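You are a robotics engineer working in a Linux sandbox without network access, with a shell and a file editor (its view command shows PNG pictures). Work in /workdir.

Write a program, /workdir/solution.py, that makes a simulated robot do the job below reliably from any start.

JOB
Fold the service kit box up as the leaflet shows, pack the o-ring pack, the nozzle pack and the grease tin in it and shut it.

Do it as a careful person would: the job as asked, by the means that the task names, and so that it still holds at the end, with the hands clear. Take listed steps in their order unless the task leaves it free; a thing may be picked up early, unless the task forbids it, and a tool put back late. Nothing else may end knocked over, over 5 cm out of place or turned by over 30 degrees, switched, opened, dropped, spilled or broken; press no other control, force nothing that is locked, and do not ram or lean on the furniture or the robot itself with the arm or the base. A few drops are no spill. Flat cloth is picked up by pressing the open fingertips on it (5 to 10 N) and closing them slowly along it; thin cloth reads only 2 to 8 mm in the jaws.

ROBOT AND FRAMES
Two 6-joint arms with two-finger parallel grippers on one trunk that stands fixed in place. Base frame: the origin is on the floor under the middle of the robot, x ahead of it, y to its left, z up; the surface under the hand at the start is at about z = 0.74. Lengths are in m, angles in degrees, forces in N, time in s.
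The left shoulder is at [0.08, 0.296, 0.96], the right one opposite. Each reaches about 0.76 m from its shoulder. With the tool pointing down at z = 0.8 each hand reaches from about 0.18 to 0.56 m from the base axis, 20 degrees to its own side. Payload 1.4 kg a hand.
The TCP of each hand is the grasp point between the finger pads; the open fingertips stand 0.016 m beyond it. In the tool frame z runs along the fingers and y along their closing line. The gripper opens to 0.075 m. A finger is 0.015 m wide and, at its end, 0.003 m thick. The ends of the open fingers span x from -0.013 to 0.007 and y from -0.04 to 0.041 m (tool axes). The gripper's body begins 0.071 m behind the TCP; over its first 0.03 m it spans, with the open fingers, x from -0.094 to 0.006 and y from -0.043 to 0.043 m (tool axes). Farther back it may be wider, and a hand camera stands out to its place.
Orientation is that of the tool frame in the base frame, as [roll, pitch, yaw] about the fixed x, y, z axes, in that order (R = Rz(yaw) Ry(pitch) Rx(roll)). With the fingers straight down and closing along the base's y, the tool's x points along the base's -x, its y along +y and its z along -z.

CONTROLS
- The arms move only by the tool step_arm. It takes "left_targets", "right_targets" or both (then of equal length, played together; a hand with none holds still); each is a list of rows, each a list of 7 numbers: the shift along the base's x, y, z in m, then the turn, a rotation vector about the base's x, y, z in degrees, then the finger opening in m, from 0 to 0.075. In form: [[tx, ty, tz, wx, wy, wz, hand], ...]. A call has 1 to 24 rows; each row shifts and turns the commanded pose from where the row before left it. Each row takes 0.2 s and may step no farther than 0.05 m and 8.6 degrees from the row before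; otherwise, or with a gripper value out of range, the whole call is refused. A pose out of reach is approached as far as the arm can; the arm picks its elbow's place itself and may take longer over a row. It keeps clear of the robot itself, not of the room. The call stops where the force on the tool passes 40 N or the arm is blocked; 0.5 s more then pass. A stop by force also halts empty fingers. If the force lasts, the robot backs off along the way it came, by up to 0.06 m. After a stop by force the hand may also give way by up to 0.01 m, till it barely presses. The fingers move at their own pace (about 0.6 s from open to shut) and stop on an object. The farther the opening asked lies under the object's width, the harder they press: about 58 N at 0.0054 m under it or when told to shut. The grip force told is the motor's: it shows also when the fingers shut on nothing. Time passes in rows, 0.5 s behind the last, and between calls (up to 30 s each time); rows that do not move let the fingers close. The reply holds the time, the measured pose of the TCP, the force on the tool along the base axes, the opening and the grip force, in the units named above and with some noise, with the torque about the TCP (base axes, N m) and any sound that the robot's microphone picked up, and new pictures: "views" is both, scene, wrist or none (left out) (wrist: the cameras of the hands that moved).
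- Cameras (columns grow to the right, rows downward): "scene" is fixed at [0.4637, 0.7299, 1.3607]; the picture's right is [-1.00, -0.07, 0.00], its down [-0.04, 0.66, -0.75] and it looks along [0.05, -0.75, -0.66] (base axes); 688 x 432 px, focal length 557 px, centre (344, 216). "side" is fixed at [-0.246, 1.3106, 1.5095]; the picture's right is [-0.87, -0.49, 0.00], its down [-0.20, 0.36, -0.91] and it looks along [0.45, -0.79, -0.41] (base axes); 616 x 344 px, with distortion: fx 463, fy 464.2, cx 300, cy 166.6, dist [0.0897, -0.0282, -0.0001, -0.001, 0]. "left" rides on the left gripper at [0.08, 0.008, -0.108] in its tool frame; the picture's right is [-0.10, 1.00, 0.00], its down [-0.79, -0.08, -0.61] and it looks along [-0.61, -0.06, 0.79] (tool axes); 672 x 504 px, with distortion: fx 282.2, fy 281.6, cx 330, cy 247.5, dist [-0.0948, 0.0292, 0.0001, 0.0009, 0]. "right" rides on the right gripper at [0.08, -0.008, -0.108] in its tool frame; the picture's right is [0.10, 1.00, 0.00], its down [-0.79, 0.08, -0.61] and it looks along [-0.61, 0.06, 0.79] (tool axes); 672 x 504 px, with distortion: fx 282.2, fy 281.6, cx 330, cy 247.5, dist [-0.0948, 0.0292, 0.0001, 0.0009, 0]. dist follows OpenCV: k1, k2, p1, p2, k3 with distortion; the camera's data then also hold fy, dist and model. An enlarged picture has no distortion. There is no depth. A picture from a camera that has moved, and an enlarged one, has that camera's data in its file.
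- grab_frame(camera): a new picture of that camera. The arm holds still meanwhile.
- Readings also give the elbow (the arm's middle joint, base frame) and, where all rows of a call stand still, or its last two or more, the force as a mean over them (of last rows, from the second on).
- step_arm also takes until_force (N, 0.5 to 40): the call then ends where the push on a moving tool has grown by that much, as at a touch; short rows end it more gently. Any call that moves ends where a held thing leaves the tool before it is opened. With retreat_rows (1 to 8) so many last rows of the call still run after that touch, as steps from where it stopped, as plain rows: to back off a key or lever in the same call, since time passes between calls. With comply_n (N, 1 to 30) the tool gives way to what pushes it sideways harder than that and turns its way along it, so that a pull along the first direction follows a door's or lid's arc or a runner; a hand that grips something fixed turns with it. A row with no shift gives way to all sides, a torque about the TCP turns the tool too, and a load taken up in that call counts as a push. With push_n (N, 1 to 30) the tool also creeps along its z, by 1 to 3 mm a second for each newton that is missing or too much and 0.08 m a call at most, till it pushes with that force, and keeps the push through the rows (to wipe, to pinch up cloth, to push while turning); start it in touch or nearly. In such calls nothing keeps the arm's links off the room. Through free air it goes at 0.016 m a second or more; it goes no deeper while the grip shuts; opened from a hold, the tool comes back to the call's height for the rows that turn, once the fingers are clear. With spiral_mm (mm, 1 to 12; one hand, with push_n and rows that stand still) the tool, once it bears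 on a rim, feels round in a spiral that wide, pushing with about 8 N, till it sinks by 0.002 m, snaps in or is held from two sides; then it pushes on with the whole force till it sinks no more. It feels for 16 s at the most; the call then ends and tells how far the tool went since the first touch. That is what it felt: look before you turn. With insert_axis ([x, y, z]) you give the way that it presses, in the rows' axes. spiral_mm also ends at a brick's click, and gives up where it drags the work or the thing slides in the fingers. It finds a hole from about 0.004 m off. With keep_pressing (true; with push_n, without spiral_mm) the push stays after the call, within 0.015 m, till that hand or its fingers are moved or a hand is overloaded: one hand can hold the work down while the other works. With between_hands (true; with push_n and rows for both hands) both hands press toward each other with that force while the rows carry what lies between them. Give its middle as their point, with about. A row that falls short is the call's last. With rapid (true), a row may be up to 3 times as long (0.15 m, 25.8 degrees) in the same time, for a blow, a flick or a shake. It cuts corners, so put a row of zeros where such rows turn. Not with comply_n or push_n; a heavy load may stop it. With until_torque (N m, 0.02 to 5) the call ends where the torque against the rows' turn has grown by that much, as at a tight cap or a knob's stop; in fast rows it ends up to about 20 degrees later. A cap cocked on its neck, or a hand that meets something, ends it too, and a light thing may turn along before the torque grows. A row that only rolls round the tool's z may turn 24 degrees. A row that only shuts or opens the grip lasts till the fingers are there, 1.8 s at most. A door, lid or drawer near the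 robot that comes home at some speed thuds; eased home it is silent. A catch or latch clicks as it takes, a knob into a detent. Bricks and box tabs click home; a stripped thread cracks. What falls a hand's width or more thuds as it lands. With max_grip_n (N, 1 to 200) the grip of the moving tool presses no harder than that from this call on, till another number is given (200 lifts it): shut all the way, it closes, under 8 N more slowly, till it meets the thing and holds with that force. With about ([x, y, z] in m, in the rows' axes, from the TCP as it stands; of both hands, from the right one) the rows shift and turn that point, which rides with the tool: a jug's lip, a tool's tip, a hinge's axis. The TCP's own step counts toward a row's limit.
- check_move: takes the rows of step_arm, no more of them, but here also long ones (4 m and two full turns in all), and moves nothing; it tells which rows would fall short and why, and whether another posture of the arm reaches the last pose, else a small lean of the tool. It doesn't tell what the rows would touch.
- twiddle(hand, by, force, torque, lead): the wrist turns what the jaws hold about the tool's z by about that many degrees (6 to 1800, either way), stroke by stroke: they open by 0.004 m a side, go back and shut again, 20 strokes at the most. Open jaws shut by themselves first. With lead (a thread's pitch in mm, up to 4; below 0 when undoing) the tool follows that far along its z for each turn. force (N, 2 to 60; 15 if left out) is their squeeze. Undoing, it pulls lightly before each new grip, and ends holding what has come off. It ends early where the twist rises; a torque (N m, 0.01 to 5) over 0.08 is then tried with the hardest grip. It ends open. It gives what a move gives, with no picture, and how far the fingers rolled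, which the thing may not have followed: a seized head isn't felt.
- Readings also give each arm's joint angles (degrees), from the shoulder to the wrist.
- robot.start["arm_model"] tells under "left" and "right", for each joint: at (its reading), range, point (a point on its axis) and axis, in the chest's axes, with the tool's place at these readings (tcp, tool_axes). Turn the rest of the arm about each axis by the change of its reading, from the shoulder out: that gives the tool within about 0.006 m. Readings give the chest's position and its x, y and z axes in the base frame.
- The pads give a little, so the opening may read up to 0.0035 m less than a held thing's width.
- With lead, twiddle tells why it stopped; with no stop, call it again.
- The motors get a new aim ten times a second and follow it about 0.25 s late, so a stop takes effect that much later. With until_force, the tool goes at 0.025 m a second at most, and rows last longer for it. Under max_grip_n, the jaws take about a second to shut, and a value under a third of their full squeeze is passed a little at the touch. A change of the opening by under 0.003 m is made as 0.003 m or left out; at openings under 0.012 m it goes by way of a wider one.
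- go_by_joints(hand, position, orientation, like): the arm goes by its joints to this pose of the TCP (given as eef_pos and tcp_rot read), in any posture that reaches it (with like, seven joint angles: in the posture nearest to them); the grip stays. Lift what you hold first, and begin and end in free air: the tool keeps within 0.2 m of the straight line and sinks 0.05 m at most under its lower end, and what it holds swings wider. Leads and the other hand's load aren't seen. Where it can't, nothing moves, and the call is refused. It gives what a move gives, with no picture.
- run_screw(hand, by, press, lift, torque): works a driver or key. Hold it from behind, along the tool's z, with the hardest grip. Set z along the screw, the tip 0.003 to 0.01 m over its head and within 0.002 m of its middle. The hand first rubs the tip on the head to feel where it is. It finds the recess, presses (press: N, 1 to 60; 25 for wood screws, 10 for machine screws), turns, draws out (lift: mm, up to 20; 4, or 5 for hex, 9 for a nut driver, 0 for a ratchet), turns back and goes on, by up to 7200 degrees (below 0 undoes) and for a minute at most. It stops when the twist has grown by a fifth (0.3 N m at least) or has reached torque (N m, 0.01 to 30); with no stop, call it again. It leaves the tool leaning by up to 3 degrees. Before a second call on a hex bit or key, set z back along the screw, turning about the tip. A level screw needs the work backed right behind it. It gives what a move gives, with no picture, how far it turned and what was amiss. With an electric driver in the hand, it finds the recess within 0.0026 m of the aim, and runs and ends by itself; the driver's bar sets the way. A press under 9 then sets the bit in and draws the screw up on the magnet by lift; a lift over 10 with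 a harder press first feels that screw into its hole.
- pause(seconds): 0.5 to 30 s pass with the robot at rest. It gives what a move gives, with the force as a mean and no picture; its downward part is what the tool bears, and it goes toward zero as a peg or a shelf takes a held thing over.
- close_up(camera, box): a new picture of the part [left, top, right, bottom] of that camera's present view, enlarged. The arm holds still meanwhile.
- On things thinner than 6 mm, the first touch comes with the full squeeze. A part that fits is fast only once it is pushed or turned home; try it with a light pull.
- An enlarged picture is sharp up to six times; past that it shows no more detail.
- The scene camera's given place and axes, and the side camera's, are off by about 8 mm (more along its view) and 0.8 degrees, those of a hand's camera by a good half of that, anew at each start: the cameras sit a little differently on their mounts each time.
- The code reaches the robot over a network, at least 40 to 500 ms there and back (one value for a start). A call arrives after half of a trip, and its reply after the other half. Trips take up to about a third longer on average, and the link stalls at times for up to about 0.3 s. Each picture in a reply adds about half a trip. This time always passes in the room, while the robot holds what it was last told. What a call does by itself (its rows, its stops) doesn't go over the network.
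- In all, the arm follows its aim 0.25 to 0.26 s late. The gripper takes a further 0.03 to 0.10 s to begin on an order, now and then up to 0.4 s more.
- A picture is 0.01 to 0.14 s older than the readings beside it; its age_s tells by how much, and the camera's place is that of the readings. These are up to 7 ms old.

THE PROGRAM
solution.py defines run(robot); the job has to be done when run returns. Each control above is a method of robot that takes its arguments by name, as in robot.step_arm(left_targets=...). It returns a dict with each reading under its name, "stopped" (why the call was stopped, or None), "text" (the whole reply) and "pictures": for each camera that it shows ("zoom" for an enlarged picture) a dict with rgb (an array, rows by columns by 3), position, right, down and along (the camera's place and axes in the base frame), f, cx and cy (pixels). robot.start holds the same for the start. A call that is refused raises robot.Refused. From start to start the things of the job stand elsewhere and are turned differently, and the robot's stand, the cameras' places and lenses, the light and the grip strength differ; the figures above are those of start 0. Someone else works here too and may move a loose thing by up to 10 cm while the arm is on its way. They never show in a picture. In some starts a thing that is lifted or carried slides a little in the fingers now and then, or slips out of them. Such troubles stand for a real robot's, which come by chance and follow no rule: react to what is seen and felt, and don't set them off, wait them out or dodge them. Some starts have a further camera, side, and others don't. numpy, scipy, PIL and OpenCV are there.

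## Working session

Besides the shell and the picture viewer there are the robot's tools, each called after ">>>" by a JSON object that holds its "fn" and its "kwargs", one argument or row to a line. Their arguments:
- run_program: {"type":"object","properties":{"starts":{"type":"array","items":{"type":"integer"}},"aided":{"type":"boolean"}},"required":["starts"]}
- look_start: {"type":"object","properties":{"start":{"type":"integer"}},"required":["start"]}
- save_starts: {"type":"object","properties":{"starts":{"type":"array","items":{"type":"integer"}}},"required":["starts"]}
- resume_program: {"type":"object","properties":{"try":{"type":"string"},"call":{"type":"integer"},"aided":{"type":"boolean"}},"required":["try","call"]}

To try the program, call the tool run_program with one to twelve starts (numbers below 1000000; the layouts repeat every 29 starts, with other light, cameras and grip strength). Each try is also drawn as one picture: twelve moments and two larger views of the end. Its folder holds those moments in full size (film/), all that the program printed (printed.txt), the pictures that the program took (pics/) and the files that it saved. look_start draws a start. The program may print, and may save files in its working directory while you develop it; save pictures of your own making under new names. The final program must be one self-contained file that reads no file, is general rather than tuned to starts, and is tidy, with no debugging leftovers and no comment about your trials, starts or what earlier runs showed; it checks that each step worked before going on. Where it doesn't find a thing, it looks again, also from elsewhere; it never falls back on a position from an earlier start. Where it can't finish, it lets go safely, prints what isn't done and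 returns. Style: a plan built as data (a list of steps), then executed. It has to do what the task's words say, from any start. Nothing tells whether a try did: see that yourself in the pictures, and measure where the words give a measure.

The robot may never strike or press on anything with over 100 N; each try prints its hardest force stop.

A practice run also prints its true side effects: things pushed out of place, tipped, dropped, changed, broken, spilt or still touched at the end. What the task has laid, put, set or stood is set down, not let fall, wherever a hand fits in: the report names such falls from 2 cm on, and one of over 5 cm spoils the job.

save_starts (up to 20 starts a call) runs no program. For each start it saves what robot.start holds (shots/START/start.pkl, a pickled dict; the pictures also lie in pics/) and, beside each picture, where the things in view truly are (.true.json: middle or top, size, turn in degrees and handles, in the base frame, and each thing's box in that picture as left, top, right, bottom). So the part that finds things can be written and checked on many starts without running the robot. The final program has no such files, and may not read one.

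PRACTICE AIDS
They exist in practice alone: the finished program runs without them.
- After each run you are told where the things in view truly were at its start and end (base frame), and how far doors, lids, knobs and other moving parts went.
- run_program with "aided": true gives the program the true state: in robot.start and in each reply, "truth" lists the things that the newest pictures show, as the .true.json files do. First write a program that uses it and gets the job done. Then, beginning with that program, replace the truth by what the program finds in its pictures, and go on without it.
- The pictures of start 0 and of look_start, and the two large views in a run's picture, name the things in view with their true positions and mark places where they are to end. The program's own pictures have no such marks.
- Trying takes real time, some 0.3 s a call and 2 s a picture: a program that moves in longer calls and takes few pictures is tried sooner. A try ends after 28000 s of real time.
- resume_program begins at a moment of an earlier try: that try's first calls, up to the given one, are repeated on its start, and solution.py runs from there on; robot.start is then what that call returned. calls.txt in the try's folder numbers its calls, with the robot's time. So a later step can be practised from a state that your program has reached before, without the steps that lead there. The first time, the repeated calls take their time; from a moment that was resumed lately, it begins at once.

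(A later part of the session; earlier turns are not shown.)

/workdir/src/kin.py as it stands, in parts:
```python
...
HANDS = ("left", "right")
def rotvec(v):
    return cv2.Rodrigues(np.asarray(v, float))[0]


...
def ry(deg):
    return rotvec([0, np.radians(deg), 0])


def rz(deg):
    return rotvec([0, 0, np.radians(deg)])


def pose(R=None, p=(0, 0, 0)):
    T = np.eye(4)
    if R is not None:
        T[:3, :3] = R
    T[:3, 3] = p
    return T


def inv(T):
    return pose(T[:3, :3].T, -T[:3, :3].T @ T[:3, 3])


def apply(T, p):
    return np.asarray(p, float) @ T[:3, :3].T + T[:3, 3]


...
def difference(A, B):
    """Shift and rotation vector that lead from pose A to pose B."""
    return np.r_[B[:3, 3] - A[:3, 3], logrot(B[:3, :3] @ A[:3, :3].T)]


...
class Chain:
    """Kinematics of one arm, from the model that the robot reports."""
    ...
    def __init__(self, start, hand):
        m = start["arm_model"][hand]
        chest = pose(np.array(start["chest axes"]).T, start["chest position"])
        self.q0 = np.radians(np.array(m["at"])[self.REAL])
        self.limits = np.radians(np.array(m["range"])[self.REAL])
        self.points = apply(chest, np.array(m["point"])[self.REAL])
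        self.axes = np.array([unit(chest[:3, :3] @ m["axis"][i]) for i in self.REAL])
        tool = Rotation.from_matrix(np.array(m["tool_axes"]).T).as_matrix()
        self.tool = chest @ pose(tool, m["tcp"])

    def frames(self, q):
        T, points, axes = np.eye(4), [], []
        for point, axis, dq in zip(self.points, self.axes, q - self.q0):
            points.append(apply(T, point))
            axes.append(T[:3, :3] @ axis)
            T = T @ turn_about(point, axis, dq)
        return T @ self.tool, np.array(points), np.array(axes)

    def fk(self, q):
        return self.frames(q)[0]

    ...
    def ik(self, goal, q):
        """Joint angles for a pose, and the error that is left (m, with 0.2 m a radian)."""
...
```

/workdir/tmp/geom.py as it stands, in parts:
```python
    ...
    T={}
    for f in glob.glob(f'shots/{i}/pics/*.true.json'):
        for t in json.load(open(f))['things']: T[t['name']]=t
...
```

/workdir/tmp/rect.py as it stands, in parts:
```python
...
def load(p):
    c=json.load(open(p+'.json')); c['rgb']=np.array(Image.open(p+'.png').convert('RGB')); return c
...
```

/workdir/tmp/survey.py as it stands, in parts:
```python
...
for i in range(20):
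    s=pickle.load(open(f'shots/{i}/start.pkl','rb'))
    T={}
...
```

View /workdir/tmp/a.png

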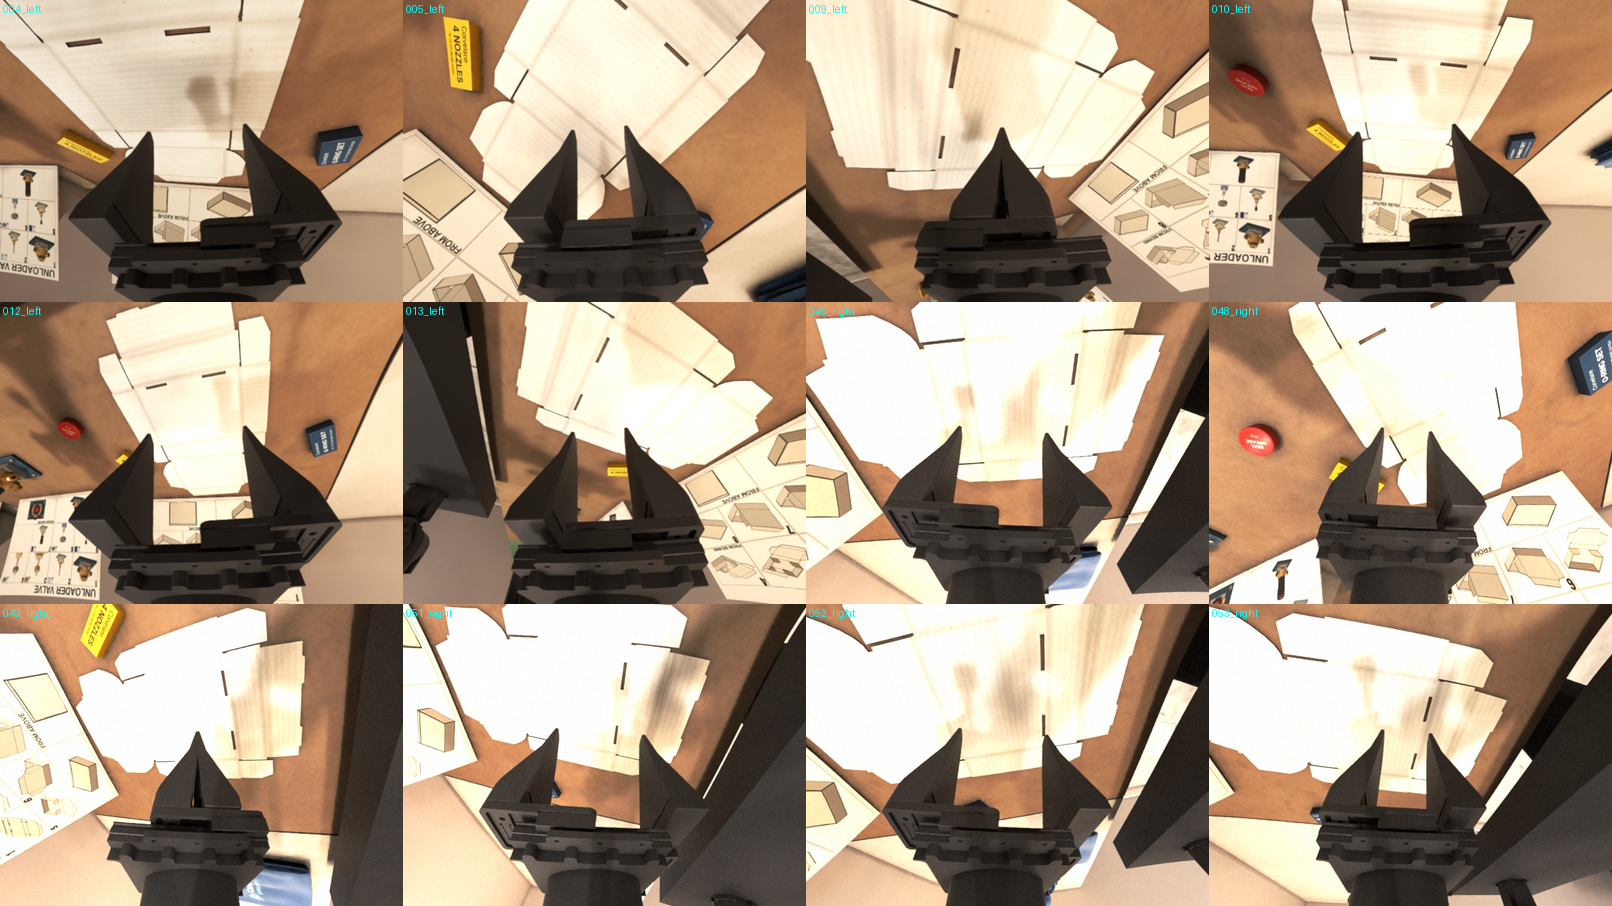

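```bash
cd /workdir; cat > tmp/an2.py <<'EOF'
import sys,pickle; sys.path.insert(0,'src')
from kin import *
np.set_printoptions(precision=1,suppress=True,linewidth=200)
def rd(r,h): return pose(Rotation.from_euler('xyz',r[h+'_tcp_rot'],degrees=True).as_matrix(), r[h+'_eef_pos'])
for run in ('005_start2','005_start0'):
    s,log=pickle.load(open(f'runs/{run}/log.pkl','rb'))
    prev={}
    for L in log:
        h=L['h']
        r=L['r']; e=difference(L['cmd'],rd(r,h))
        extra=[l for l in r['text'].split('\n') if not l.startswith(('time','left_','right_','chest','left joints','right joints'))]
        d=difference(prev.get(h,L['cmd']),L['cmd']); prev[h]=L['cmd']
        if (run=='005_start0' and h=='right') or extra or np.abs(e[:3]).max()>.015: print(h,d[:3]*1000,e[:3]*1000,np.degrees(e[3:]),r[h+'_contact_force'],np.array(r[h+'_joint angles'])[Chain.REAL].round(),extra)
EOF
python3 tmp/an2.py | cut -c1-330 | awk 'NR<5 || NR>17'; head -5 runs/005_start2/calls.txt
```

```text
right [  6.6  10.5 -29.7] [-1.8 -6.  22. ] [-4.  -8.3 76.1] [-6.3, -5.5, -1.6] [43. 51. 50. 87. 98. -2.] ['right hand out of reach, approached as far as the arm can: row 2 (row 2: joint 4 at its end (1 is at the shoulder); short by 0.002 m and 5.0 degrees)']
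right [28.5  7.5 35.6] [-6.8 -8.7 16.5] [ -2.  -10.6  85.6] [-10.9, -9.8, -1.5] [40. 56. 47. 86. 95. 11.] ['right hand out of reach, approached as far as the arm can: row 18 (row 18: joint 4 at its end (1 is at the shoulder); short by 0.003 m and 4.0 degrees)']
right [0. 0. 0.] [ 7.9 -3.7 -0.5] [ 0.2 -0.5  0.5] [5.5, -1.2, 2.6] [-13.   1. 104.  75.  90. -14.] []
right [ 95.  431.3 -90.3] [-3.8 -4.6  5.1] [ 0.6  1.3 -1. ] [-6.3, -8.0, -1.2] [ 54.  40.  70.  50.  98. -11.] []
right [-93.  -31.6  82.2] [ -1.5  -3.1 -12.4] [-1.3  2.  -1.2] [5.6, 9.9, 1.5] [ 57.  46.  59.  63. 106. -18.] []
right [  8.2  37.2 -71.9] [-2.8 -1.7  8.2] [ 1.4  0.6 -1.4] [-3.8, -8.6, -0.5] [ 61.  60.  48.  63. 110. -28.] []
right [-55.8 -56.7  63.9] [ 0.6 -2.9 -5.9] [-2.5  0.5  0.8] [3.9, 6.5, 1.1] [ 49.  19. 103.  34.  94.  64.] []
right [104.   15.7   9.1] [ 1.9 -1.7 12.4] [ 1.7 -0.2 -1.2] [-0.1, -2.0, 1.3] [ 53.  58.  34.  77. 105. -48.] []
right [-35.1  62.5 -79.4] [ -3.2  -5.8 -13.3] [-1.8  2.3  0.9] [7.7, 9.1, -0.8] [ 52.  49.  72.  38. 101.  62.] []
right [-42.2 -35.7  48.1] [ -2.8  -4.2 -15.8] [-1.   2.3 -1. ] [0.1, -1.3, -4.0] [ 55.  46.  65.  60. 105.  60.] []
right [107.7  20.9  13.8] [ 5.5  1.5 22. ] [ 1.  -3.1  1. ] [-2.1, -1.1, 1.6] [41. 66. 19. 78. 86. 86.] []
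right [-112.6  -57.6   10.1] [ 0.1 -4.5 -9.9] [-1.2  2.2 -1.3] [5.7, 8.7, 1.3] [ 58.  38.  73.  57. 109.   8.] []
right [ -57.5 -411.3   72.8] [ 0.1 -3.4  1.8] [-1.1 -0.2 -0.6] [-5.7, 2.8, -3.9] [-13.  -0. 105.  76.  91. -12.] []
1 4.0 s step_arm
2 7.4 s step_arm
3 12.2 s step_arm
4 15.8 s step_arm
5 21.3 s step_arm
```

```bash
cd /workdir; cat > exp/e2.py <<'EOF'
import pickle
DOWN=np.diag([-1.,1,-1])
def rd(r,h): return pose(Rotation.from_euler('xyz',r[h+'_tcp_rot'],degrees=True).as_matrix(), r[h+'_eef_pos'])
def run(robot):
    s=robot.start; log=[]
    cmd={h:rd(s,h) for h in HANDS}
    ch={h:Chain(s,h) for h in HANDS}
    def go(Ts,tag):
        d={h:difference(cmd[h],Ts[h]) for h in HANDS}
        n=int(max(max(np.linalg.norm(d[h][:3])/.02,np.degrees(np.linalg.norm(d[h][3:]))/5) for h in HANDS))+1
        r=robot.step_arm(**{h+'_targets':[list(d[h][:3]/n)+list(np.degrees(d[h][3:])/n)+[.075]]*n for h in HANDS})
        cmd.update(Ts)
        log.append(dict(cmd=dict(Ts),r=r,tag=tag,n=n))
        if r['stopped'] or 'reach' in r['text']: print('stopped',r['text'])
    rng=np.random.default_rng(0)
    for k,(x,y,z,tilt) in enumerate([(.28,.15,.86,0),(.42,.15,.82,0),(.54,.15,.82,-20),(.40,.2,.83,25)]):
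        T0={h:pose(ry(tilt)@DOWN,[x,y*sg,z]) for h,sg in zip(HANDS,(1,-1))}
        go(T0,('base',k))
        q0={h:ch[h].ik(T0[h],ch[h].q0)[0] for h in HANDS}
        tri=np.r_[np.arange(0,4,.5),np.arange(4,-4,-.5),np.arange(-4,4,.5),np.arange(4,-.1,-.5)]
        for a in tri:
            go({h:ch[h].fk(q0[h]+np.radians(a)*np.array([.6,1,-1,1,1,1])) for h in HANDS},('tri',k))
        for i in range(12):
            dq=np.radians(rng.uniform(-3,3,6))
            go({h:ch[h].fk(q0[h]+dq) for h in HANDS},('rnd',k))
        r=robot.pause(seconds=3); log.append(dict(cmd=dict(cmd),r=r,tag=('pause',k),n=0))
    s={k:v for k,v in s.items() if k!='pictures'}
    pickle.dump((s,log),open('log.pkl','wb'))
EOF
cat src/kin.py exp/e2.py > solution.py
```

```text
(no output)
```

>>> {"fn": "run_program", "kwargs": {
  "starts": [2,7]
}}

```text
start 2: the program ran to its end; ended at 239 s after 252 calls; force stops 0; side effects: none; picture: runs/006_start2/film.png
truly, at the start (base frame, m): service kit box middle [0.372, -0.001, 0.741], turned -94.0 degrees; o-ring pack middle [0.488, 0.232, 0.749], turned -163.0 degrees; service kit box inside top [0.374, -0.001, 0.743], turned -94.0 degrees; nozzle pack middle [0.469, -0.18, 0.749], turned 25.0 degrees; grease tin middle [0.334, -0.26, 0.749], turned -130.0 degrees; service kit box right front ear middle [0.27, -0.103, 0.741], turned to -0.0 degrees (shut 90.0, open 0.0); service kit box left front ear middle [0.286, 0.115, 0.741], turned to -0.0 degrees (shut 90.0, open 0.0); service kit box right side middle [0.364, -0.11, 0.741], turned to 0.0 degrees (shut 90.0, open 0.0); service kit box left side middle [0.38, 0.108, 0.741], turned to 0.0 degrees (shut 90.0, open 0.0); service kit box front wall middle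 [0.281, 0.006, 0.741], turned to -0.0 degrees (shut 90.0, open 0.0); service kit box wall top middle [0.255, 0.008, 0.741], turned to -0.0 degrees (shut 90.0, open 0.0); service kit box inner wall middle [0.23, 0.01, 0.741], turned to 0.0 degrees (shut 90.0, open 0.0); service kit box left back ear middle [0.471, 0.101, 0.741], turned to 0.0 degrees (shut 90.0, open 0.0); service kit box right back ear middle [0.455, -0.116, 0.741], turned to 0.0 degrees (shut 90.0, open 0.0); service kit box back wall middle [0.464, -0.008, 0.741], turned to -0.0 degrees (shut 90.0, open 0.0); service kit box left lid wing middle [0.56, 0.084, 0.741], turned to 0.0 degrees (shut 90.0, open 0.0)
truly, at the end (base frame, m): service kit box middle [0.372, -0.001, 0.741], turned -94.0 degrees; o-ring pack middle [0.488, 0.232, 0.749], turned -163.0 degrees; service kit box inside top [0.374, -0.001, 0.743], turned -94.0 degrees; nozzle pack middle [0.436, -0.266, 0.749], turned 26.0 degrees; grease tin middle [0.334, -0.26, 0.749], turned -130.0 degrees; service kit box left side middle [0.38, 0.108, 0.741], turned to 0.0 degrees (shut 90.0, open 0.0); service kit box right side middle [0.364, -0.11, 0.741], turned to 0.0 degrees (shut 90.0, open 0.0); service kit box right back ear middle [0.455, -0.116, 0.741], turned to 0.0 degrees (shut 90.0, open 0.0); service kit box left front ear middle [0.286, 0.115, 0.741], turned to -0.0 degrees (shut 90.0, open 0.0); service kit box left back ear middle [0.471, 0.101, 0.741], turned to 0.0 degrees (shut 90.0, open 0.0); service kit box right front ear middle [0.27, -0.103, 0.741], turned to -0.0 degrees (shut 90.0, open 0.0); service kit box right lid wing middle [0.546, -0.113, 0.741], turned to 0.0 degrees (shut 90.0, open 0.0); service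 kit box back wall middle [0.464, -0.008, 0.741], turned to -0.0 degrees (shut 90.0, open 0.0); service kit box left lid wing middle [0.56, 0.084, 0.741], turned to 0.0 degrees (shut 90.0, open 0.0); service kit box front wall middle [0.281, 0.006, 0.741], turned to -0.0 degrees (shut 90.0, open 0.0); service kit box wall top middle [0.255, 0.008, 0.741], turned to -0.0 degrees (shut 90.0, open 0.0)
truly, parts that move: service kit box right front ear turns from 90 (shut) to 0 (open) degrees: -0 at the start, -0 to -0 on the way, -0 at the end; service kit box left front ear turns from 90 (shut) to 0 (open) degrees: -0 at the start, -0 to -0 on the way, -0 at the end; service kit box right side turns from 90 (shut) to 0 (open) degrees: 0 at the start, 0 to 0 on the way, 0 at the end; service kit box left side turns from 90 (shut) to 0 (open) degrees: 0 at the start, 0 to 0 on the way, 0 at the end; service kit box front wall turns from 90 (shut) to 0 (open) degrees: -0 at the start, -0 to -0 on the way, -0 at the end; service kit box wall top turns from 90 (shut) to 0 (open) degrees: -0 at the start, -0 to -0 on the way, -0 at the end; service kit box inner wall turns from 90 (shut) to 0 (open) degrees: 0 at the start, 0 to 0 on the way, 0 at the end; service kit box left back ear turns from 90 (shut) to 0 (open) degrees: 0 at the start, 0 to 0 on the way, 0 at the end

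start 7: the program ran to its end; ended at 266 s after 252 calls; force stops 0; side effects: none; picture: runs/006_start7/film.png
truly, at the start (base frame, m): service kit box middle [0.386, 0.095, 0.741], turned -74.0 degrees; o-ring pack middle [0.287, 0.27, 0.749], turned -124.0 degrees; service kit box inside top [0.388, 0.095, 0.743], turned -74.0 degrees; nozzle pack middle [0.427, -0.148, 0.749], turned -170.0 degrees; grease tin middle [0.398, -0.226, 0.749], turned 71.0 degrees; service kit box left side middle [0.357, 0.2, 0.741], turned to 0.0 degrees (shut 90.0, open 0.0); service kit box right front ear middle [0.325, -0.036, 0.741], turned to -0.0 degrees (shut 90.0, open 0.0); service kit box left front ear middle [0.266, 0.174, 0.741], turned to -0.0 degrees (shut 90.0, open 0.0); service kit box left back ear middle [0.445, 0.224, 0.741], turned to 0.0 degrees (shut 90.0, open 0.0); service kit box right side middle [0.416, -0.01, 0.741], turned to 0.0 degrees (shut 90.0, open 0.0); service kit box wall top middle [0.273, 0.063, 0.741], turned to -0.0 degrees (shut 90.0, open 0.0); service kit box front wall middle [0.298, 0.07, 0.741], turned to -0.0 degrees (shut 90.0, open 0.0); service kit box inner wall middle [0.249, 0.056, 0.741], turned to 0.0 degrees (shut 90.0, open 0.0); service kit box back wall middle [0.475, 0.12, 0.741], turned to -0.0 degrees (shut 90.0, open 0.0); service kit box right back ear middle [0.504, 0.015, 0.741], turned to 0.0 degrees (shut 90.0, open 0.0); service kit box left lid wing middle [0.534, 0.239, 0.741], turned to 0.0 degrees (shut 90.0, open 0.0)
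truly, at the end (base frame, m): service kit box middle [0.386, 0.095, 0.741], turned -74.0 degrees; o-ring pack middle [0.287, 0.27, 0.749], turned -124.0 degrees; service kit box inside top [0.388, 0.095, 0.743], turned -74.0 degrees; nozzle pack middle [0.427, -0.148, 0.749], turned -170.0 degrees; grease tin middle [0.398, -0.226, 0.749], turned 71.0 degrees; service kit box left side middle [0.357, 0.2, 0.741], turned to 0.0 degrees (shut 90.0, open 0.0); service kit box left back ear middle [0.445, 0.224, 0.741], turned to 0.0 degrees (shut 90.0, open 0.0); service kit box left front ear middle [0.266, 0.174, 0.741], turned to -0.0 degrees (shut 90.0, open 0.0); service kit box back wall middle [0.475, 0.12, 0.741], turned to -0.0 degrees (shut 90.0, open 0.0); service kit box front wall middle [0.298, 0.07, 0.741], turned to -0.0 degrees (shut 90.0, open 0.0); service kit box left lid wing middle [0.534, 0.239, 0.741], turned to 0.0 degrees (shut 90.0, open 0.0); service kit box right front ear middle [0.325, -0.036, 0.741], turned to -0.0 degrees (shut 90.0, open 0.0); service kit box wall top middle [0.273, 0.063, 0.741], turned to -0.0 degrees (shut 90.0, open 0.0); service kit box right side middle [0.416, -0.01, 0.741], turned to 0.0 degrees (shut 90.0, open 0.0); service kit box lid middle [0.558, 0.143, 0.741], turned to -0.0 degrees (shut 90.0, open 0.0); service kit box inner wall middle [0.249, 0.056, 0.741], turned to 0.0 degrees (shut 90.0, open 0.0)
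truly, parts that move: service kit box left side turns from 90 (shut) to 0 (open) degrees: 0 at the start, 0 to 0 on the way, 0 at the end; service kit box right front ear turns from 90 (shut) to 0 (open) degrees: -0 at the start, -0 to -0 on the way, -0 at the end; service kit box left front ear turns from 90 (shut) to 0 (open) degrees: -0 at the start, -0 to -0 on the way, -0 at the end; service kit box left back ear turns from 90 (shut) to 0 (open) degrees: 0 at the start, 0 to 0 on the way, 0 at the end; service kit box right side turns from 90 (shut) to 0 (open) degrees: 0 at the start, 0 to 0 on the way, 0 at the end; service kit box wall top turns from 90 (shut) to 0 (open) degrees: -0 at the start, -0 to -0 on the way, -0 at the end; service kit box front wall turns from 90 (shut) to 0 (open) degrees: -0 at the start, -0 to -0 on the way, -0 at the end; service kit box inner wall turns from 90 (shut) to 0 (open) degrees: 0 at the start, 0 to 0 on the way, 0 at the end
```

```bash
cd /workdir; python3 -c "import matplotlib" ; cat > tmp/plot.py <<'EOF'
import numpy as np, cv2
def panels(path, rows, w=260, h=170):
    """rows: list of list of list of (x,y) series"""
    cols=[(200,0,0),(0,0,220),(0,150,0),(0,140,220),(160,0,160),(0,0,0)]
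    W=np.full((h*len(rows),w*max(len(r) for r in rows),3),255,np.uint8)
    for i,r in enumerate(rows):
        for j,ser in enumerate(r):
            xs=np.concatenate([s[0] for s in ser]); ys=np.concatenate([s[1] for s in ser])
            x0,x1,y0,y1=xs.min(),xs.max()+1e-9,ys.min(),ys.max()+1e-9
            f=lambda x,y:np.c_[j*w+30+(np.asarray(x)-x0)/(x1-x0)*(w-40), i*h+h-15-(np.asarray(y)-y0)/(y1-y0)*(h-25)].astype(np.int32)
            if y0<0<y1: cv2.polylines(W,[f([x0,x1],[0,0])],False,(200,200,200))
            for k,(x,y) in enumerate(ser):
                p=f(x,y); cv2.polylines(W,[p],False,cols[k%6],1,cv2.LINE_AA)
                for q in p: cv2.circle(W,tuple(map(int,q)),1,cols[k%6],-1)
            for t,p in ((y1,(j*w,i*h+14)),(y0,(j*w,i*h+h-16)),(x0,(j*w+30,i*h+h-3)),(x1,(j*w+w-40,i*h+h-3))): cv2.putText(W,'%.3g'%t,p,0,.36,(0,0,0))
    cv2.imwrite(path,W)
EOF
cat > tmp/an3.py <<'EOF'
import sys,pickle; sys.path.insert(0,'src'); sys.path.insert(0,'tmp')
from kin import *
from plot import panels
def rd(r,h): return pose(Rotation.from_euler('xyz',r[h+'_tcp_rot'],degrees=True).as_matrix(), r[h+'_eef_pos'])
rows=[]
for run in ('006_start2','006_start7'):
    s,log=pickle.load(open(f'runs/{run}/log.pkl','rb'))
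    for h in HANDS:
        ch=Chain(s,h); P=[[] for j in range(6)]
        for k in range(4):
            QC=[];QM=[]
            for L in log:
                if L['tag']!=('tri',k): continue
                r=L['r']; qm=np.radians(np.array(r[h+'_joint angles'])[Chain.REAL])
                QM.append(qm); QC.append(ch.ik(L['cmd'][h],qm)[0])
            QC,QM=np.degrees(QC),np.degrees(QM)
            for j in range(6): P[j].append((QC[:,j]-QC[0,j],QM[:,j]-QC[:,j]))
        rows.append(P)
panels('tmp/a.png',rows,260,220)
EOF
python3 tmp/an3.py
```

```text
Traceback (most recent call last):
  File "<string>", line 1, in <module>
    import matplotlib
ModuleNotFoundError: No module named 'matplotlib'
```

View /workdir/tmp/a.png

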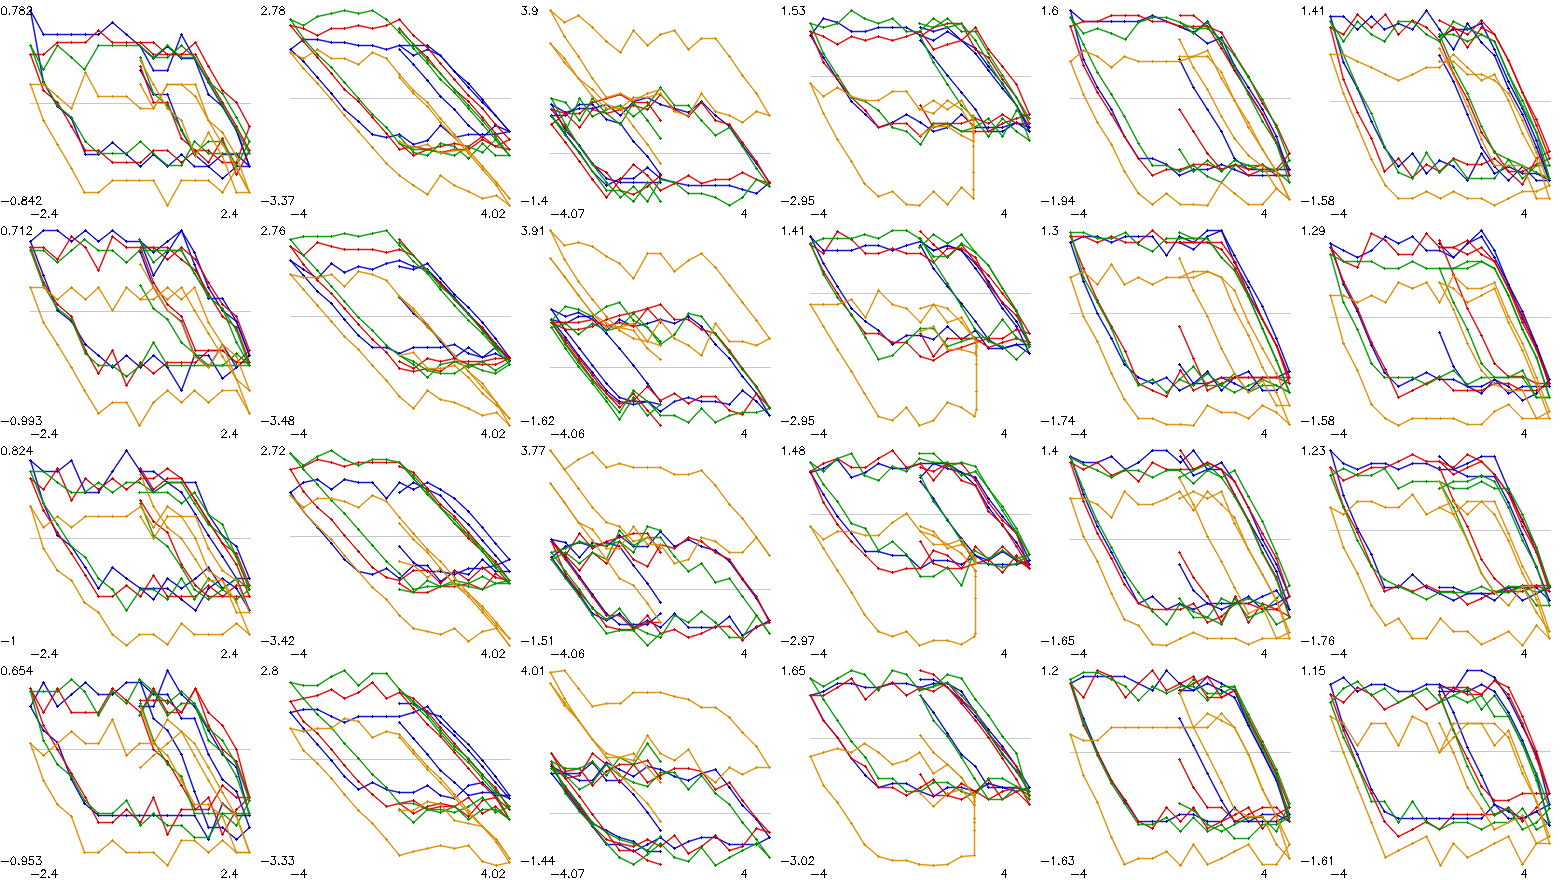

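```bash
cd /workdir; cat > tmp/ba.py <<'EOF'
import sys,pickle,json,glob; sys.path.insert(0,'src')
from kin import *
from scipy.ndimage import map_coordinates, gaussian_filter
from scipy.optimize import least_squares
from PIL import Image
np.set_printoptions(precision=2,suppress=True,linewidth=200)
class View:
    def __init__(s,p):
        s.rgb=p['rgb']; s.f=np.array([p['f'],p.get('fy',p['f'])]); s.c=np.array([p['cx'],p['cy']]); s.dist=np.array(p.get('dist') or [0]*5,float)
        s.T=pose(Rotation.from_matrix(np.array([p['right'],p['down'],p['along']]).T).as_matrix(),p['position'])
        s.white=gaussian_filter((s.rgb.astype(np.float32)/255).min(2),.6)
    def proj(s,Pc):
        x=Pc[:,:2]/np.maximum(Pc[:,2:],1e-3); r2=np.minimum((x**2).sum(1,keepdims=True),3); k1,k2,p1,p2,k3=s.dist
        xy=x[:,:1]*x[:,1:]
        d=x*(1+k1*r2+k2*r2**2)+np.c_[2*p1*xy+p2*(r2+2*x[:,:1]**2),p1*(r2+2*x[:,1:]**2)+2*p2*xy]
        return d*s.f+s.c-.5
# half outline, counter-clockwise seen from above is reversed; polylines with the card on the right of travel
LINES=[[(-164.2,0),(-164.2,31.5),(-167.5,33),(-167.5,64),(-164.2,65.5),(-164.2,80.8),(-121,83.7),(-115.4,84),(-115.4,87.8),(-70,87.8)],
 [(-67,90),(-125,90),(-125,120.3),(-104.7,130.3),(-66.6,130.3),(-66.6,131.8),(66.6,131.8),(66.6,130.3),(98.8,130.3),(119,120.3),(119,90),(67,90)],
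 [(70,87.3),(115.5,87.3),(115.5,83.5),(122,83.5),(123.5,90),(131,100),(145,111),(162.5,120.7),(223.6,120.7),(237.7,83.5),(245,83.5),(245,78.3),(282.7,66.5),(282.7,0)],
 [(-61,29.5),(-61,65.5),(-65.6,65.5),(-65.6,29.5),(-61,29.5)]]
V0=np.array([p for L in LINES for p in L],float); I=[];k=0
for L in LINES:
    for i in range(len(L)-1):
        l=np.linalg.norm(np.subtract(L[i+1],L[i]))
        if l>5:
            n=int(l/2.5)
            for t in np.linspace(1.5/l,1-1.5/l,n): I+= [(k+i,t,1),(k+i,t,-1)]
    k+=len(L)
I=np.array(I); ia=I[:,0].astype(int); tt=I[:,1:2]; sg=I[:,2]
def pts(V):
    p=V[ia]*(1-tt)+V[ia+1]*tt; d=V[ia+1]-V[ia]; d/=np.linalg.norm(d,axis=1,keepdims=True); n=np.c_[-d[:,1],d[:,0]]
    f=lambda a,z:np.c_[a[:,0],a[:,1]*sg,np.full(len(a),z)]
    return f(p,3)/1000,f(d,0),f(n,0)
def match(v,M,V,R):
    P,D,N=pts(V); Pc=apply(M,P); u=v.proj(Pc); t=v.proj(apply(M,P+D*1e-4))-u; n=np.c_[-t[:,1],t[:,0]]; n/=np.linalg.norm(n,axis=1,keepdims=True)+1e-12
    n*=np.sign(((v.proj(apply(M,P+N*1e-4))-u)*n).sum(1))[:,None]
    s=np.arange(-R-1,R+1.01,.5); Q=u[:,None]+n[:,None]*s[None,:,None]; H,W=v.white.shape
    ok=(Pc[:,2]>.03)&(u[:,0]>R)&(u[:,0]<W-R)&(u[:,1]>R)&(u[:,1]<H-R)
    w=map_coordinates(v.white,[Q[...,1],Q[...,0]],order=1,mode='nearest'); g=w[:,:-2]-w[:,2:]
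    j=np.clip((g*np.exp(-(s[1:-1]/R)**2)).argmax(1),1,g.shape[1]-2); r=np.arange(len(j))
    a,b,c=g[r,j-1],g[r,j],g[r,j+1]; off=s[1:-1][j]+.25*np.clip((a-c)/np.minimum(a-2*b+c,-1e-6),-2,2)
    far=u+n*(off[:,None]+9); ok&=(b>.07)&(map_coordinates(v.white,[far[:,1],far[:,0]],order=1,mode='nearest')>.13)
    return np.where(ok)[0],(u+n*off[:,None])[ok],n[ok]
def upd(M,x): return pose(rotvec(x[3:]),x[:3])@M
def fit(v,M,V,Rs):
    for R in Rs:
        i,u,n=match(v,M,V,R); P=pts(V)[0][i]
        if len(i)<60: return M,9,0
        f=lambda x:((v.proj(apply(upd(M,x),P))-u)*n).sum(1)
        o=least_squares(f,np.zeros(6),loss='cauchy',f_scale=max(R/6,.4),x_scale=[.01]*3+[.05]*3,max_nfev=15); M=upd(M,o.x)
    return M,np.median(np.abs(o.fun)),(np.abs(o.fun)<.7).sum()
def boxpose(truth):
    T={t['name']:t for t in truth}; b=T['service kit box']; A=[];B=[]
    ref={'':(0,0),' left front ear':(-94.3,109),' right front ear':(-94.3,-109),' left side':(0,109.2),' right side':(0,-109.2),' inner wall':(-143.1,0),' front wall':(-91.9,0),' wall top':(-117.7,0),' back wall':(91.9,0),' left back ear':(91.1,109),' right back ear':(91.1,-109),' lid':(178.3,0),' left lid wing':(181.1,98.8),' right lid wing':(181.1,-98.8)}
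    for k,p in ref.items():
        if 'service kit box'+k in T: A.append(complex(*p)/1000); B.append(complex(*T['service kit box'+k]['centre'][:2]))
    A,B=np.array(A),np.array(B); r=((B-B.mean())*np.conj(A-A.mean())).sum(); r/=abs(r); c=B.mean()-r*A.mean()
    return pose(rz(np.degrees(np.angle(r))),[c.real,c.imag,.74])
if __name__=='__main__':
    data=[]
    for run in ('005_start2','005_start0'):
        s,log=pickle.load(open(f'runs/{run}/log.pkl','rb')); B=boxpose(s['truth'])
        for L in log:
            p=L['r'].get('pictures',{}).get(L['h'])
            if p is None: continue
            v=View(p); M,e,n=fit(v,inv(v.T)@B,V0,[30,30,20,12,8,4,2,2])
            d=difference(v.T,B@inv(M))
            print(run,L['h'],round(e,2),n,d[:3]*1000,np.degrees(d[3:]))
            if e<.45 and n>150: data.append(dict(run=run,h=L['h'],v=v,M=M,B=B,r={k:x for k,x in L['r'].items() if k!='pictures'},cmd=L['cmd']))
    for i in range(20):
        s=pickle.load(open(f'shots/{i}/start.pkl','rb')); tr=[t for f in glob.glob(f'shots/{i}/pics/*.true.json') for t in json.load(open(f))['things']]
        B=boxpose(tr); v=View(s['pictures']['scene']); M,e,n=fit(v,inv(v.T)@B,V0,[20,12,8,4,2,2])
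        ratio=np.linalg.norm(M[:3,3])/np.linalg.norm((inv(v.T)@B)[:3,3]); print(i,round(e,2),n,ratio.round(4),end=' | ')
        if e<.4 and n>200: data.append(dict(run='shot',h='scene',v=v,M=M,B=B))
    pickle.dump(data,open('tmp/ba.pkl','wb'))
EOF
time python3 tmp/ba.py | awk 'NR%3==0 || NR>84'
```

```text
Traceback (most recent call last):
  File "/workdir/tmp/ba.py", line 67, in <module>
    v=View(p); M,e,n=fit(v,inv(v.T)@B,V0,[30,30,20,12,8,4,2,2])
  File "/workdir/tmp/ba.py", line 9, in __init__
    s.rgb=p['rgb']; s.f=np.array([p['f'],p.get('fy',p['f'])]); s.c=np.array([p['cx'],p['cy']]); s.dist=np.array(p.get('dist') or [0]*5,float)
                                                                                                                ^^^^^^^^^^^^^^^^^^^^^^
ValueError: The truth value of an array with more than one element is ambiguous. Use a.any() or a.all()

real	0m0.930s
user	0m0.670s
sys	0m0.239s
```

```bash
cd /workdir; sed -i "s/np.array(p.get('dist') or \[0\]\*5,float)/np.array(p.get('dist',[0]*5),float)/" tmp/ba.py; time python3 tmp/ba.py | awk 'NR%3==0 || NR>80'
```

```text
005_start2 left 0.22 509 [ 6.86  1.83 -6.35] [1.7  1.06 0.03]
005_start2 left 0.2 541 [ 2.32 -1.25 -4.32] [ 1.5   0.65 -0.2 ]
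005_start2 left 0.19 551 [ 6.85 10.23 -6.88] [0.94 1.25 0.02]
005_start2 left 0.2 553 [ 0.36  8.09 -7.3 ] [ 0.43  0.66 -0.63]
005_start2 left 0.22 562 [ 4.17 -0.23 -7.25] [ 1.93  0.38 -0.12]
005_start2 left 0.19 348 [ 4.91 -0.69 -5.56] [ 1.53  0.55 -0.41]
005_start2 left 0.23 647 [ 6.77  2.46 -6.28] [1.45 1.02 0.06]
005_start2 right 0.23 440 [-2.8   7.7   5.07] [-2.83 -0.02 -2.55]
005_start2 right 0.2 374 [-10.09  -1.57  11.8 ] [-2.47 -1.59 -2.84]
005_start2 right 0.23 500 [-10.81   2.65   3.8 ] [-0.79 -1.49 -3.33]
005_start2 right 0.21 554 [-11.16   1.33   9.36] [-2.23 -0.59 -3.1 ]
005_start2 right 0.19 637 [-11.3    5.22   7.85] [-1.87 -2.67 -2.37]
005_start2 right 0.19 542 [-12.93  -3.93   7.13] [-0.87 -1.66 -3.34]
005_start2 right 0.21 671 [-15.15  -0.87   6.86] [-0.79 -1.71 -2.96]
005_start0 left 0.15 389 [-3.88  3.38  1.65] [-0.12 -2.21 -0.97]
005_start0 left 0.22 600 [-4.72  0.55 -1.17] [-0.45 -2.5  -1.12]
005_start0 left 0.22 554 [-3.98 -3.96  0.66] [-0.74 -1.8  -0.58]
005_start0 left 0.19 452 [-7.08  3.45  0.75] [-0.76 -2.44 -1.02]
005_start0 left 0.22 492 [-8.73 -6.42  6.04] [-0.03 -2.11 -0.96]
005_start0 left 0.15 296 [-2.24 -3.46  0.19] [-0.41 -2.24 -1.27]
005_start0 left 0.17 563 [-4.23 -1.91  0.62] [-0.53 -1.82 -0.73]
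005_start0 left 0.19 530 [-4.86  1.96 -0.09] [-0.49 -2.17 -0.94]
005_start0 right 0.18 506 [-7.2  -0.64 -5.12] [-0.04 -2.78  1.94]
005_start0 right 0.18 561 [-13.49   5.45  -4.24] [-0.28 -2.36  2.42]
005_start0 right 0.18 544 [-14.41   4.93  -5.64] [-0.25 -3.03  2.44]
005_start0 right 0.17 562 [-9.68  1.61 -5.21] [-0.03 -3.05  1.9 ]
005_start0 right 0.22 700 [-6.73  0.42 -3.88] [ 0.11 -2.14  1.86]
005_start0 right 0.24 525 [-5.57  0.08 -2.62] [ 0.3  -1.99  1.78]
005_start0 right 0.21 718 [-12.58   3.86  -5.5 ] [-0.22 -3.06  2.16]
005_start0 right 0.19 663 [-6.35  1.65  0.6 ] [ 0.12 -2.35  1.79]
005_start0 right 0.23 575 [-10.14   1.87  -6.47] [-0.25 -2.38  2.08]
005_start0 right 0.19 604 [-10.56   2.82  -6.91] [ 0.1  -2.02  2.01]
005_start0 right 0.16 542 [-15.42   6.51   4.72] [ 1.11 -4.72  2.37]
005_start0 right 0.2 690 [-7.79  0.55 -4.98] [ 0.1  -2.02  1.85]
0 0.28 729 0.9816 | 1 0.2 600 1.0104 | 2 0.21 727 1.0197 | 3 0.19 655 1.0099 | 4 0.2 629 1.0097 | 5 0.26 730 1.0036 | 6 0.21 705 1.0132 | 7 0.19 716 1.01 | 8 0.2 670 1.0064 | 9 0.21 631 1.0164 | 10 0.22 702 1.0001 | 11 0.19 707 1.0089 | 12 0.28 717 1.0061 | 13 0.23 628 1.0074 | 14 0.19 751 0.9975 | 15 0.22 714 1.0065 | 16 0.23 689 1.0035 | 17 0.17 510 0.9955 | 18 0.21 696 0.9981 | 19 0.26 713 1.0046 | 
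real	0m9.869s
user	0m8.668s
sys	0m1.144s
```

```bash
cd /workdir; cat > tmp/ba2.py <<'EOF'
import sys; sys.path.insert(0,'tmp')
from ba import *
data=pickle.load(open('tmp/ba.pkl','rb'))
V=V0.copy()*.995
for d in data: d['M'][:3,3]*=.995
bias=np.zeros(5); grp=lambda d:{'005_start2left':0,'005_start2right':1,'005_start0left':2,'005_start0right':3}.get(d['run']+d['h'],4)
for it in range(6):
    rows=[];rhs=[]; H=np.zeros((V.size+5,)*2); g=np.zeros(V.size+5)
    for d in data:
        v=d['v']; i,u,n=match(v,d['M'],V,2); P=pts(V)[0][i]
        res=lambda M,P:((v.proj(apply(M,P))-u)*n).sum(1)
        r=res(d['M'],P); 
        Jp=np.stack([(res(upd(d['M'],np.eye(6)[k]*1e-6),P)-r)/1e-6 for k in range(6)],1)
        Jv=np.zeros((len(i),V.size+5)); rr=np.arange(len(i))
        for a in range(2):
            dP=np.zeros_like(P); dP[:,a]=1e-6*(sg[i] if a else 1); dr=(res(d['M'],P+dP)-r)/1e-3
            Jv[rr,2*ia[i]+a]+=dr*(1-tt[i,0]); Jv[rr,2*ia[i]+2+a]+=dr*tt[i,0]
        Jv[:,V.size+grp(d)]=1; r=r+bias[grp(d)]
        w=1/(1+(r/.35)**2); A=Jp.T@(Jp*w[:,None]); Bm=Jp.T@(Jv*w[:,None]); Ai=np.linalg.inv(A); gp=Jp.T@(w*r)
        H+=Jv.T@(Jv*w[:,None])-Bm.T@Ai@Bm; g+=Jv.T@(w*r)-Bm.T@Ai@gp; d['lin']=(Ai,Bm,gp); d['e']=np.median(np.abs(r))
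    lam=np.r_[np.full(V.size,30.),np.full(5,.01)]
    x=-np.linalg.solve(H+np.diag(lam),g+lam*np.r_[(V-V0*.995).ravel(),bias]*.3); V+=x[:-5].reshape(-1,2); bias+=x[-5:]
    for d in data:
        Ai,Bm,gp=d['lin']; d['M']=upd(d['M'],-Ai@(gp+Bm@x))
    print(np.mean([d['e'] for d in data]),bias)
rat=[np.linalg.norm(d['M'][:3,3])/np.linalg.norm((inv(d['v'].T)@d['B'])[:3,3]) for d in data if d['h']=='scene']; print(np.mean(rat),np.std(rat)/np.sqrt(len(rat)))
k=0
for L in LINES: print([tuple(np.round(p,1).tolist()) for p in V[k:k+len(L)]]); k+=len(L)
for d in data: d['Tc']=d['v'].T; d['v']=None
pickle.dump((V,data),open('tmp/ba2.pkl','wb'))
EOF
python3 tmp/ba2.py
cat > tmp/cal.py <<'EOF'
import sys; sys.path.insert(0,'tmp')
from ba import *
V,data=pickle.load(open('tmp/ba2.pkl','rb'))
def rd(r,h): return pose(Rotation.from_euler('xyz',r[h+'_tcp_rot'],degrees=True).as_matrix(), r[h+'_eef_pos'])
for run in ('005_start2','005_start0'):
  s,log=pickle.load(open(f'runs/{run}/log.pkl','rb'))
  for h in HANDS:
    ch=Chain(s,h); D=[d for d in data if d['run']==run and d['h']==h]
    for d in D:
        T=rd(d['r'],h); d['q']=ch.ik(T,np.radians(np.array(d['r'][h+'_joint angles'])[Chain.REAL]))[0]; d['mount']=inv(T)@d['Tc']; d['true']=d['B']@inv(d['M'])
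        Tq,P,A=ch.frames(d['q']); 
        # gravity torque proxies
        pts_=[(P[1]+P[2])/2,(P[2]+P[3])/2,P[4]*.5+P[5]*.5,apply(Tq,[-.044,0,-.1])]; m=[1.,.9,.6,.6]; first=[1,2,3,5]
        d['g']=np.array([sum(np.cross(p-P[j],[0,0,-9.8*mm])@A[j] for p,mm,f in zip(pts_,m,first) if j<=f) for j in range(6)])
        d['s']=np.sign(ch.ik(d['cmd'],d['q'])[0]-d['q'])
    if h=='left' and run=='005_start2': print(D[0]['mount'].round(4).tolist(), np.std([d['mount'] for d in D],0).max())
    for name,use in (('off+mount',[0,1]),('+grav',[0,1,2]),('+back',[0,1,3]),('+grav+back',[0,1,2,3]),('+scale',[0,1,2,3,4]),('+base',[0,1,2,3,5]),('+all',[0,1,2,3,4,5])):
        def f(x):
            X=np.zeros((6,6)); X[use]=x.reshape(-1,6); out=[]
            for d in D:
                T=pose(rotvec(X[5,3:]),X[5,:3])@ch.fk(d['q']+X[0]+X[2]*d['g']+X[3]*d['s']+X[4]*(d['q']-ch.q0))@d['mount']@pose(rotvec(X[1,3:]),X[1,:3])
                tip=inv(d['mount'])
                out.append(difference(T@tip,d['true']@tip)*[1e3,1e3,1e3,200,200,200])
            return np.r_[np.ravel(out),x*8,X[1]*[200,200,200,100,100,100]]
        o=least_squares(f,np.zeros(6*len(use))); r=o.fun[:6*len(D)].reshape(-1,6)
        print(run,h,len(D),name,r.std(0))
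        if name=='+grav+back': X=o.x.reshape(-1,6); print('   off',np.degrees(X[0]),'mount',X[1,:3]*1000,np.degrees(X[1,3:]),'\n   grav',np.degrees(X[2]),'back',np.degrees(X[3]))
EOF
python3 tmp/cal.py
```

```text
0.2116047279781807 [-0.02  0.06 -0.01 -0.09 -0.1 ]
0.11502507845219412 [-0.02  0.09 -0.   -0.1  -0.12]
0.10618142621726293 [-0.01  0.1   0.01 -0.1  -0.13]
0.10593787481415688 [-0.01  0.11  0.01 -0.1  -0.13]
0.10610718141837668 [-0.    0.11  0.02 -0.1  -0.13]
0.10611931490141728 [-0.    0.11  0.02 -0.1  -0.13]
0.9982118354585209 0.001789959013563986
[(-163.8, -0.0), (-163.8, 31.3), (-166.8, 32.8), (-166.8, 63.7), (-163.8, 65.2), (-163.7, 80.9), (-120.4, 83.9), (-114.8, 83.8), (-114.8, 88.0), (-69.6, 87.8)]
[(-66.7, 89.8), (-124.3, 89.8), (-124.3, 119.7), (-104.1, 129.8), (-66.3, 129.7), (-66.3, 131.7), (66.3, 131.8), (66.3, 129.8), (98.7, 130.0), (119.1, 119.8), (119.2, 89.8), (66.7, 89.7)]
[(69.7, 86.7), (114.9, 86.7), (114.9, 82.9), (121.0, 82.9), (122.4, 89.8), (129.8, 99.9), (144.2, 110.4), (161.7, 119.4), (222.5, 119.4), (236.7, 83.3), (243.6, 83.0), (243.7, 77.6), (280.4, 65.8), (280.5, -0.0)]
[(-60.0, 29.4), (-60.0, 65.2), (-64.5, 65.2), (-64.5, 29.4), (-60.7, 29.4)]
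[[-0.0964, -0.7876, -0.6086, 0.0797], [0.9953, -0.0751, -0.0605, 0.0075], [0.0019, -0.6116, 0.7912, -0.1087], [0.0, 0.0, 0.0, 1.0]] 0.0013268437167658878
005_start2 left 22 off+mount [1.1  1.25 1.3  0.59 0.84 0.79]
005_start2 left 22 +grav [0.86 0.94 1.19 0.76 0.46 0.81]
005_start2 left 22 +back [0.86 1.1  0.88 0.7  0.63 0.64]
005_start2 left 22 +grav+back [0.71 0.82 0.84 0.7  0.37 0.63]
   off [-0.82  0.44 -1.98  0.85 -0.21 -1.09] mount [ 0.43 -0.19  8.77] [0.39 0.03 0.04] 
   grav [ 0.   -0.    0.43  0.81 -0.16  0.07] back [-0.11 -0.17 -0.01 -0.07 -0.04 -0.08]
005_start2 left 22 +scale [0.7  0.69 0.84 0.62 0.45 0.62]
005_start2 left 22 +base [0.39 0.44 0.2  0.33 0.26 0.36]
005_start2 left 22 +all [0.38 0.44 0.18 0.33 0.27 0.33]
005_start2 right 22 off+mount [0.86 1.2  0.65 0.4  0.8  0.78]
005_start2 right 22 +grav [0.74 1.11 0.64 0.51 0.53 0.77]
005_start2 right 22 +back [0.76 1.   0.6  0.36 0.76 0.37]
005_start2 right 22 +grav+back [0.62 0.87 0.57 0.47 0.47 0.37]
   off [ 0.31 -0.15  0.23  0.46  2.28  3.17] mount [ 0.83  1.2  -6.48] [ 0.08 -0.04 -0.03] 
   grav [ 0.    0.   -0.07  0.99  0.76  0.  ] back [-0.14 -0.07 -0.06 -0.11 -0.1  -0.06]
005_start2 right 22 +scale [0.63 0.67 0.5  0.37 0.35 0.37]
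005_start2 right 22 +base [0.49 0.56 0.42 0.3  0.44 0.5 ]
005_start2 right 22 +all [0.48 0.52 0.38 0.26 0.34 0.41]
005_start0 left 22 off+mount [1.15 1.31 1.28 0.7  0.77 0.71]
005_start0 left 22 +grav [0.83 1.22 0.78 1.02 0.88 0.72]
005_start0 left 22 +back [0.97 1.21 1.16 0.84 0.68 0.32]
005_start0 left 22 +grav+back [0.68 1.11 0.61 0.99 0.8  0.35]
   off [ 0.75 -2.41  2.79 -2.8   0.68 -0.58] mount [ 2.26  4.25 -2.31] [ 0.01 -0.24 -0.3 ] 
   grav [ 0.    0.15 -0.09 -0.18  1.63 -0.01] back [-0.13 -0.15 -0.05 -0.   -0.07 -0.1 ]
005_start0 left 22 +scale [0.64 0.72 0.67 0.82 0.8  0.47]
005_start0 left 22 +base [0.2  0.18 0.13 0.16 0.16 0.08]
005_start0 left 22 +all [0.19 0.18 0.14 0.15 0.13 0.08]
005_start0 right 22 off+mount [0.91 1.42 2.3  1.08 1.4  0.75]
005_start0 right 22 +grav [0.96 1.35 2.27 1.15 1.24 0.77]
005_start0 right 22 +back [0.78 1.35 2.28 1.26 1.18 0.42]
005_start0 right 22 +grav+back [0.82 1.26 2.22 1.24 1.09 0.4 ]
   off [ 1.04  0.48  2.67 -2.26  1.44 -1.59] mount [ 2.1  -2.69 -4.76] [-0.1   0.09  0.02] 
   grav [-0.   -0.12 -0.2  -1.    1.36  0.01] back [-0.13  0.06 -0.01  0.02 -0.07 -0.1 ]
005_start0 right 22 +scale [1.   1.26 1.8  0.97 0.79 0.48]
005_start0 right 22 +base [0.58 0.59 1.95 0.86 0.89 0.1 ]
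005_start0 right 22 +all [0.64 0.65 1.44 0.59 0.51 0.09]
```

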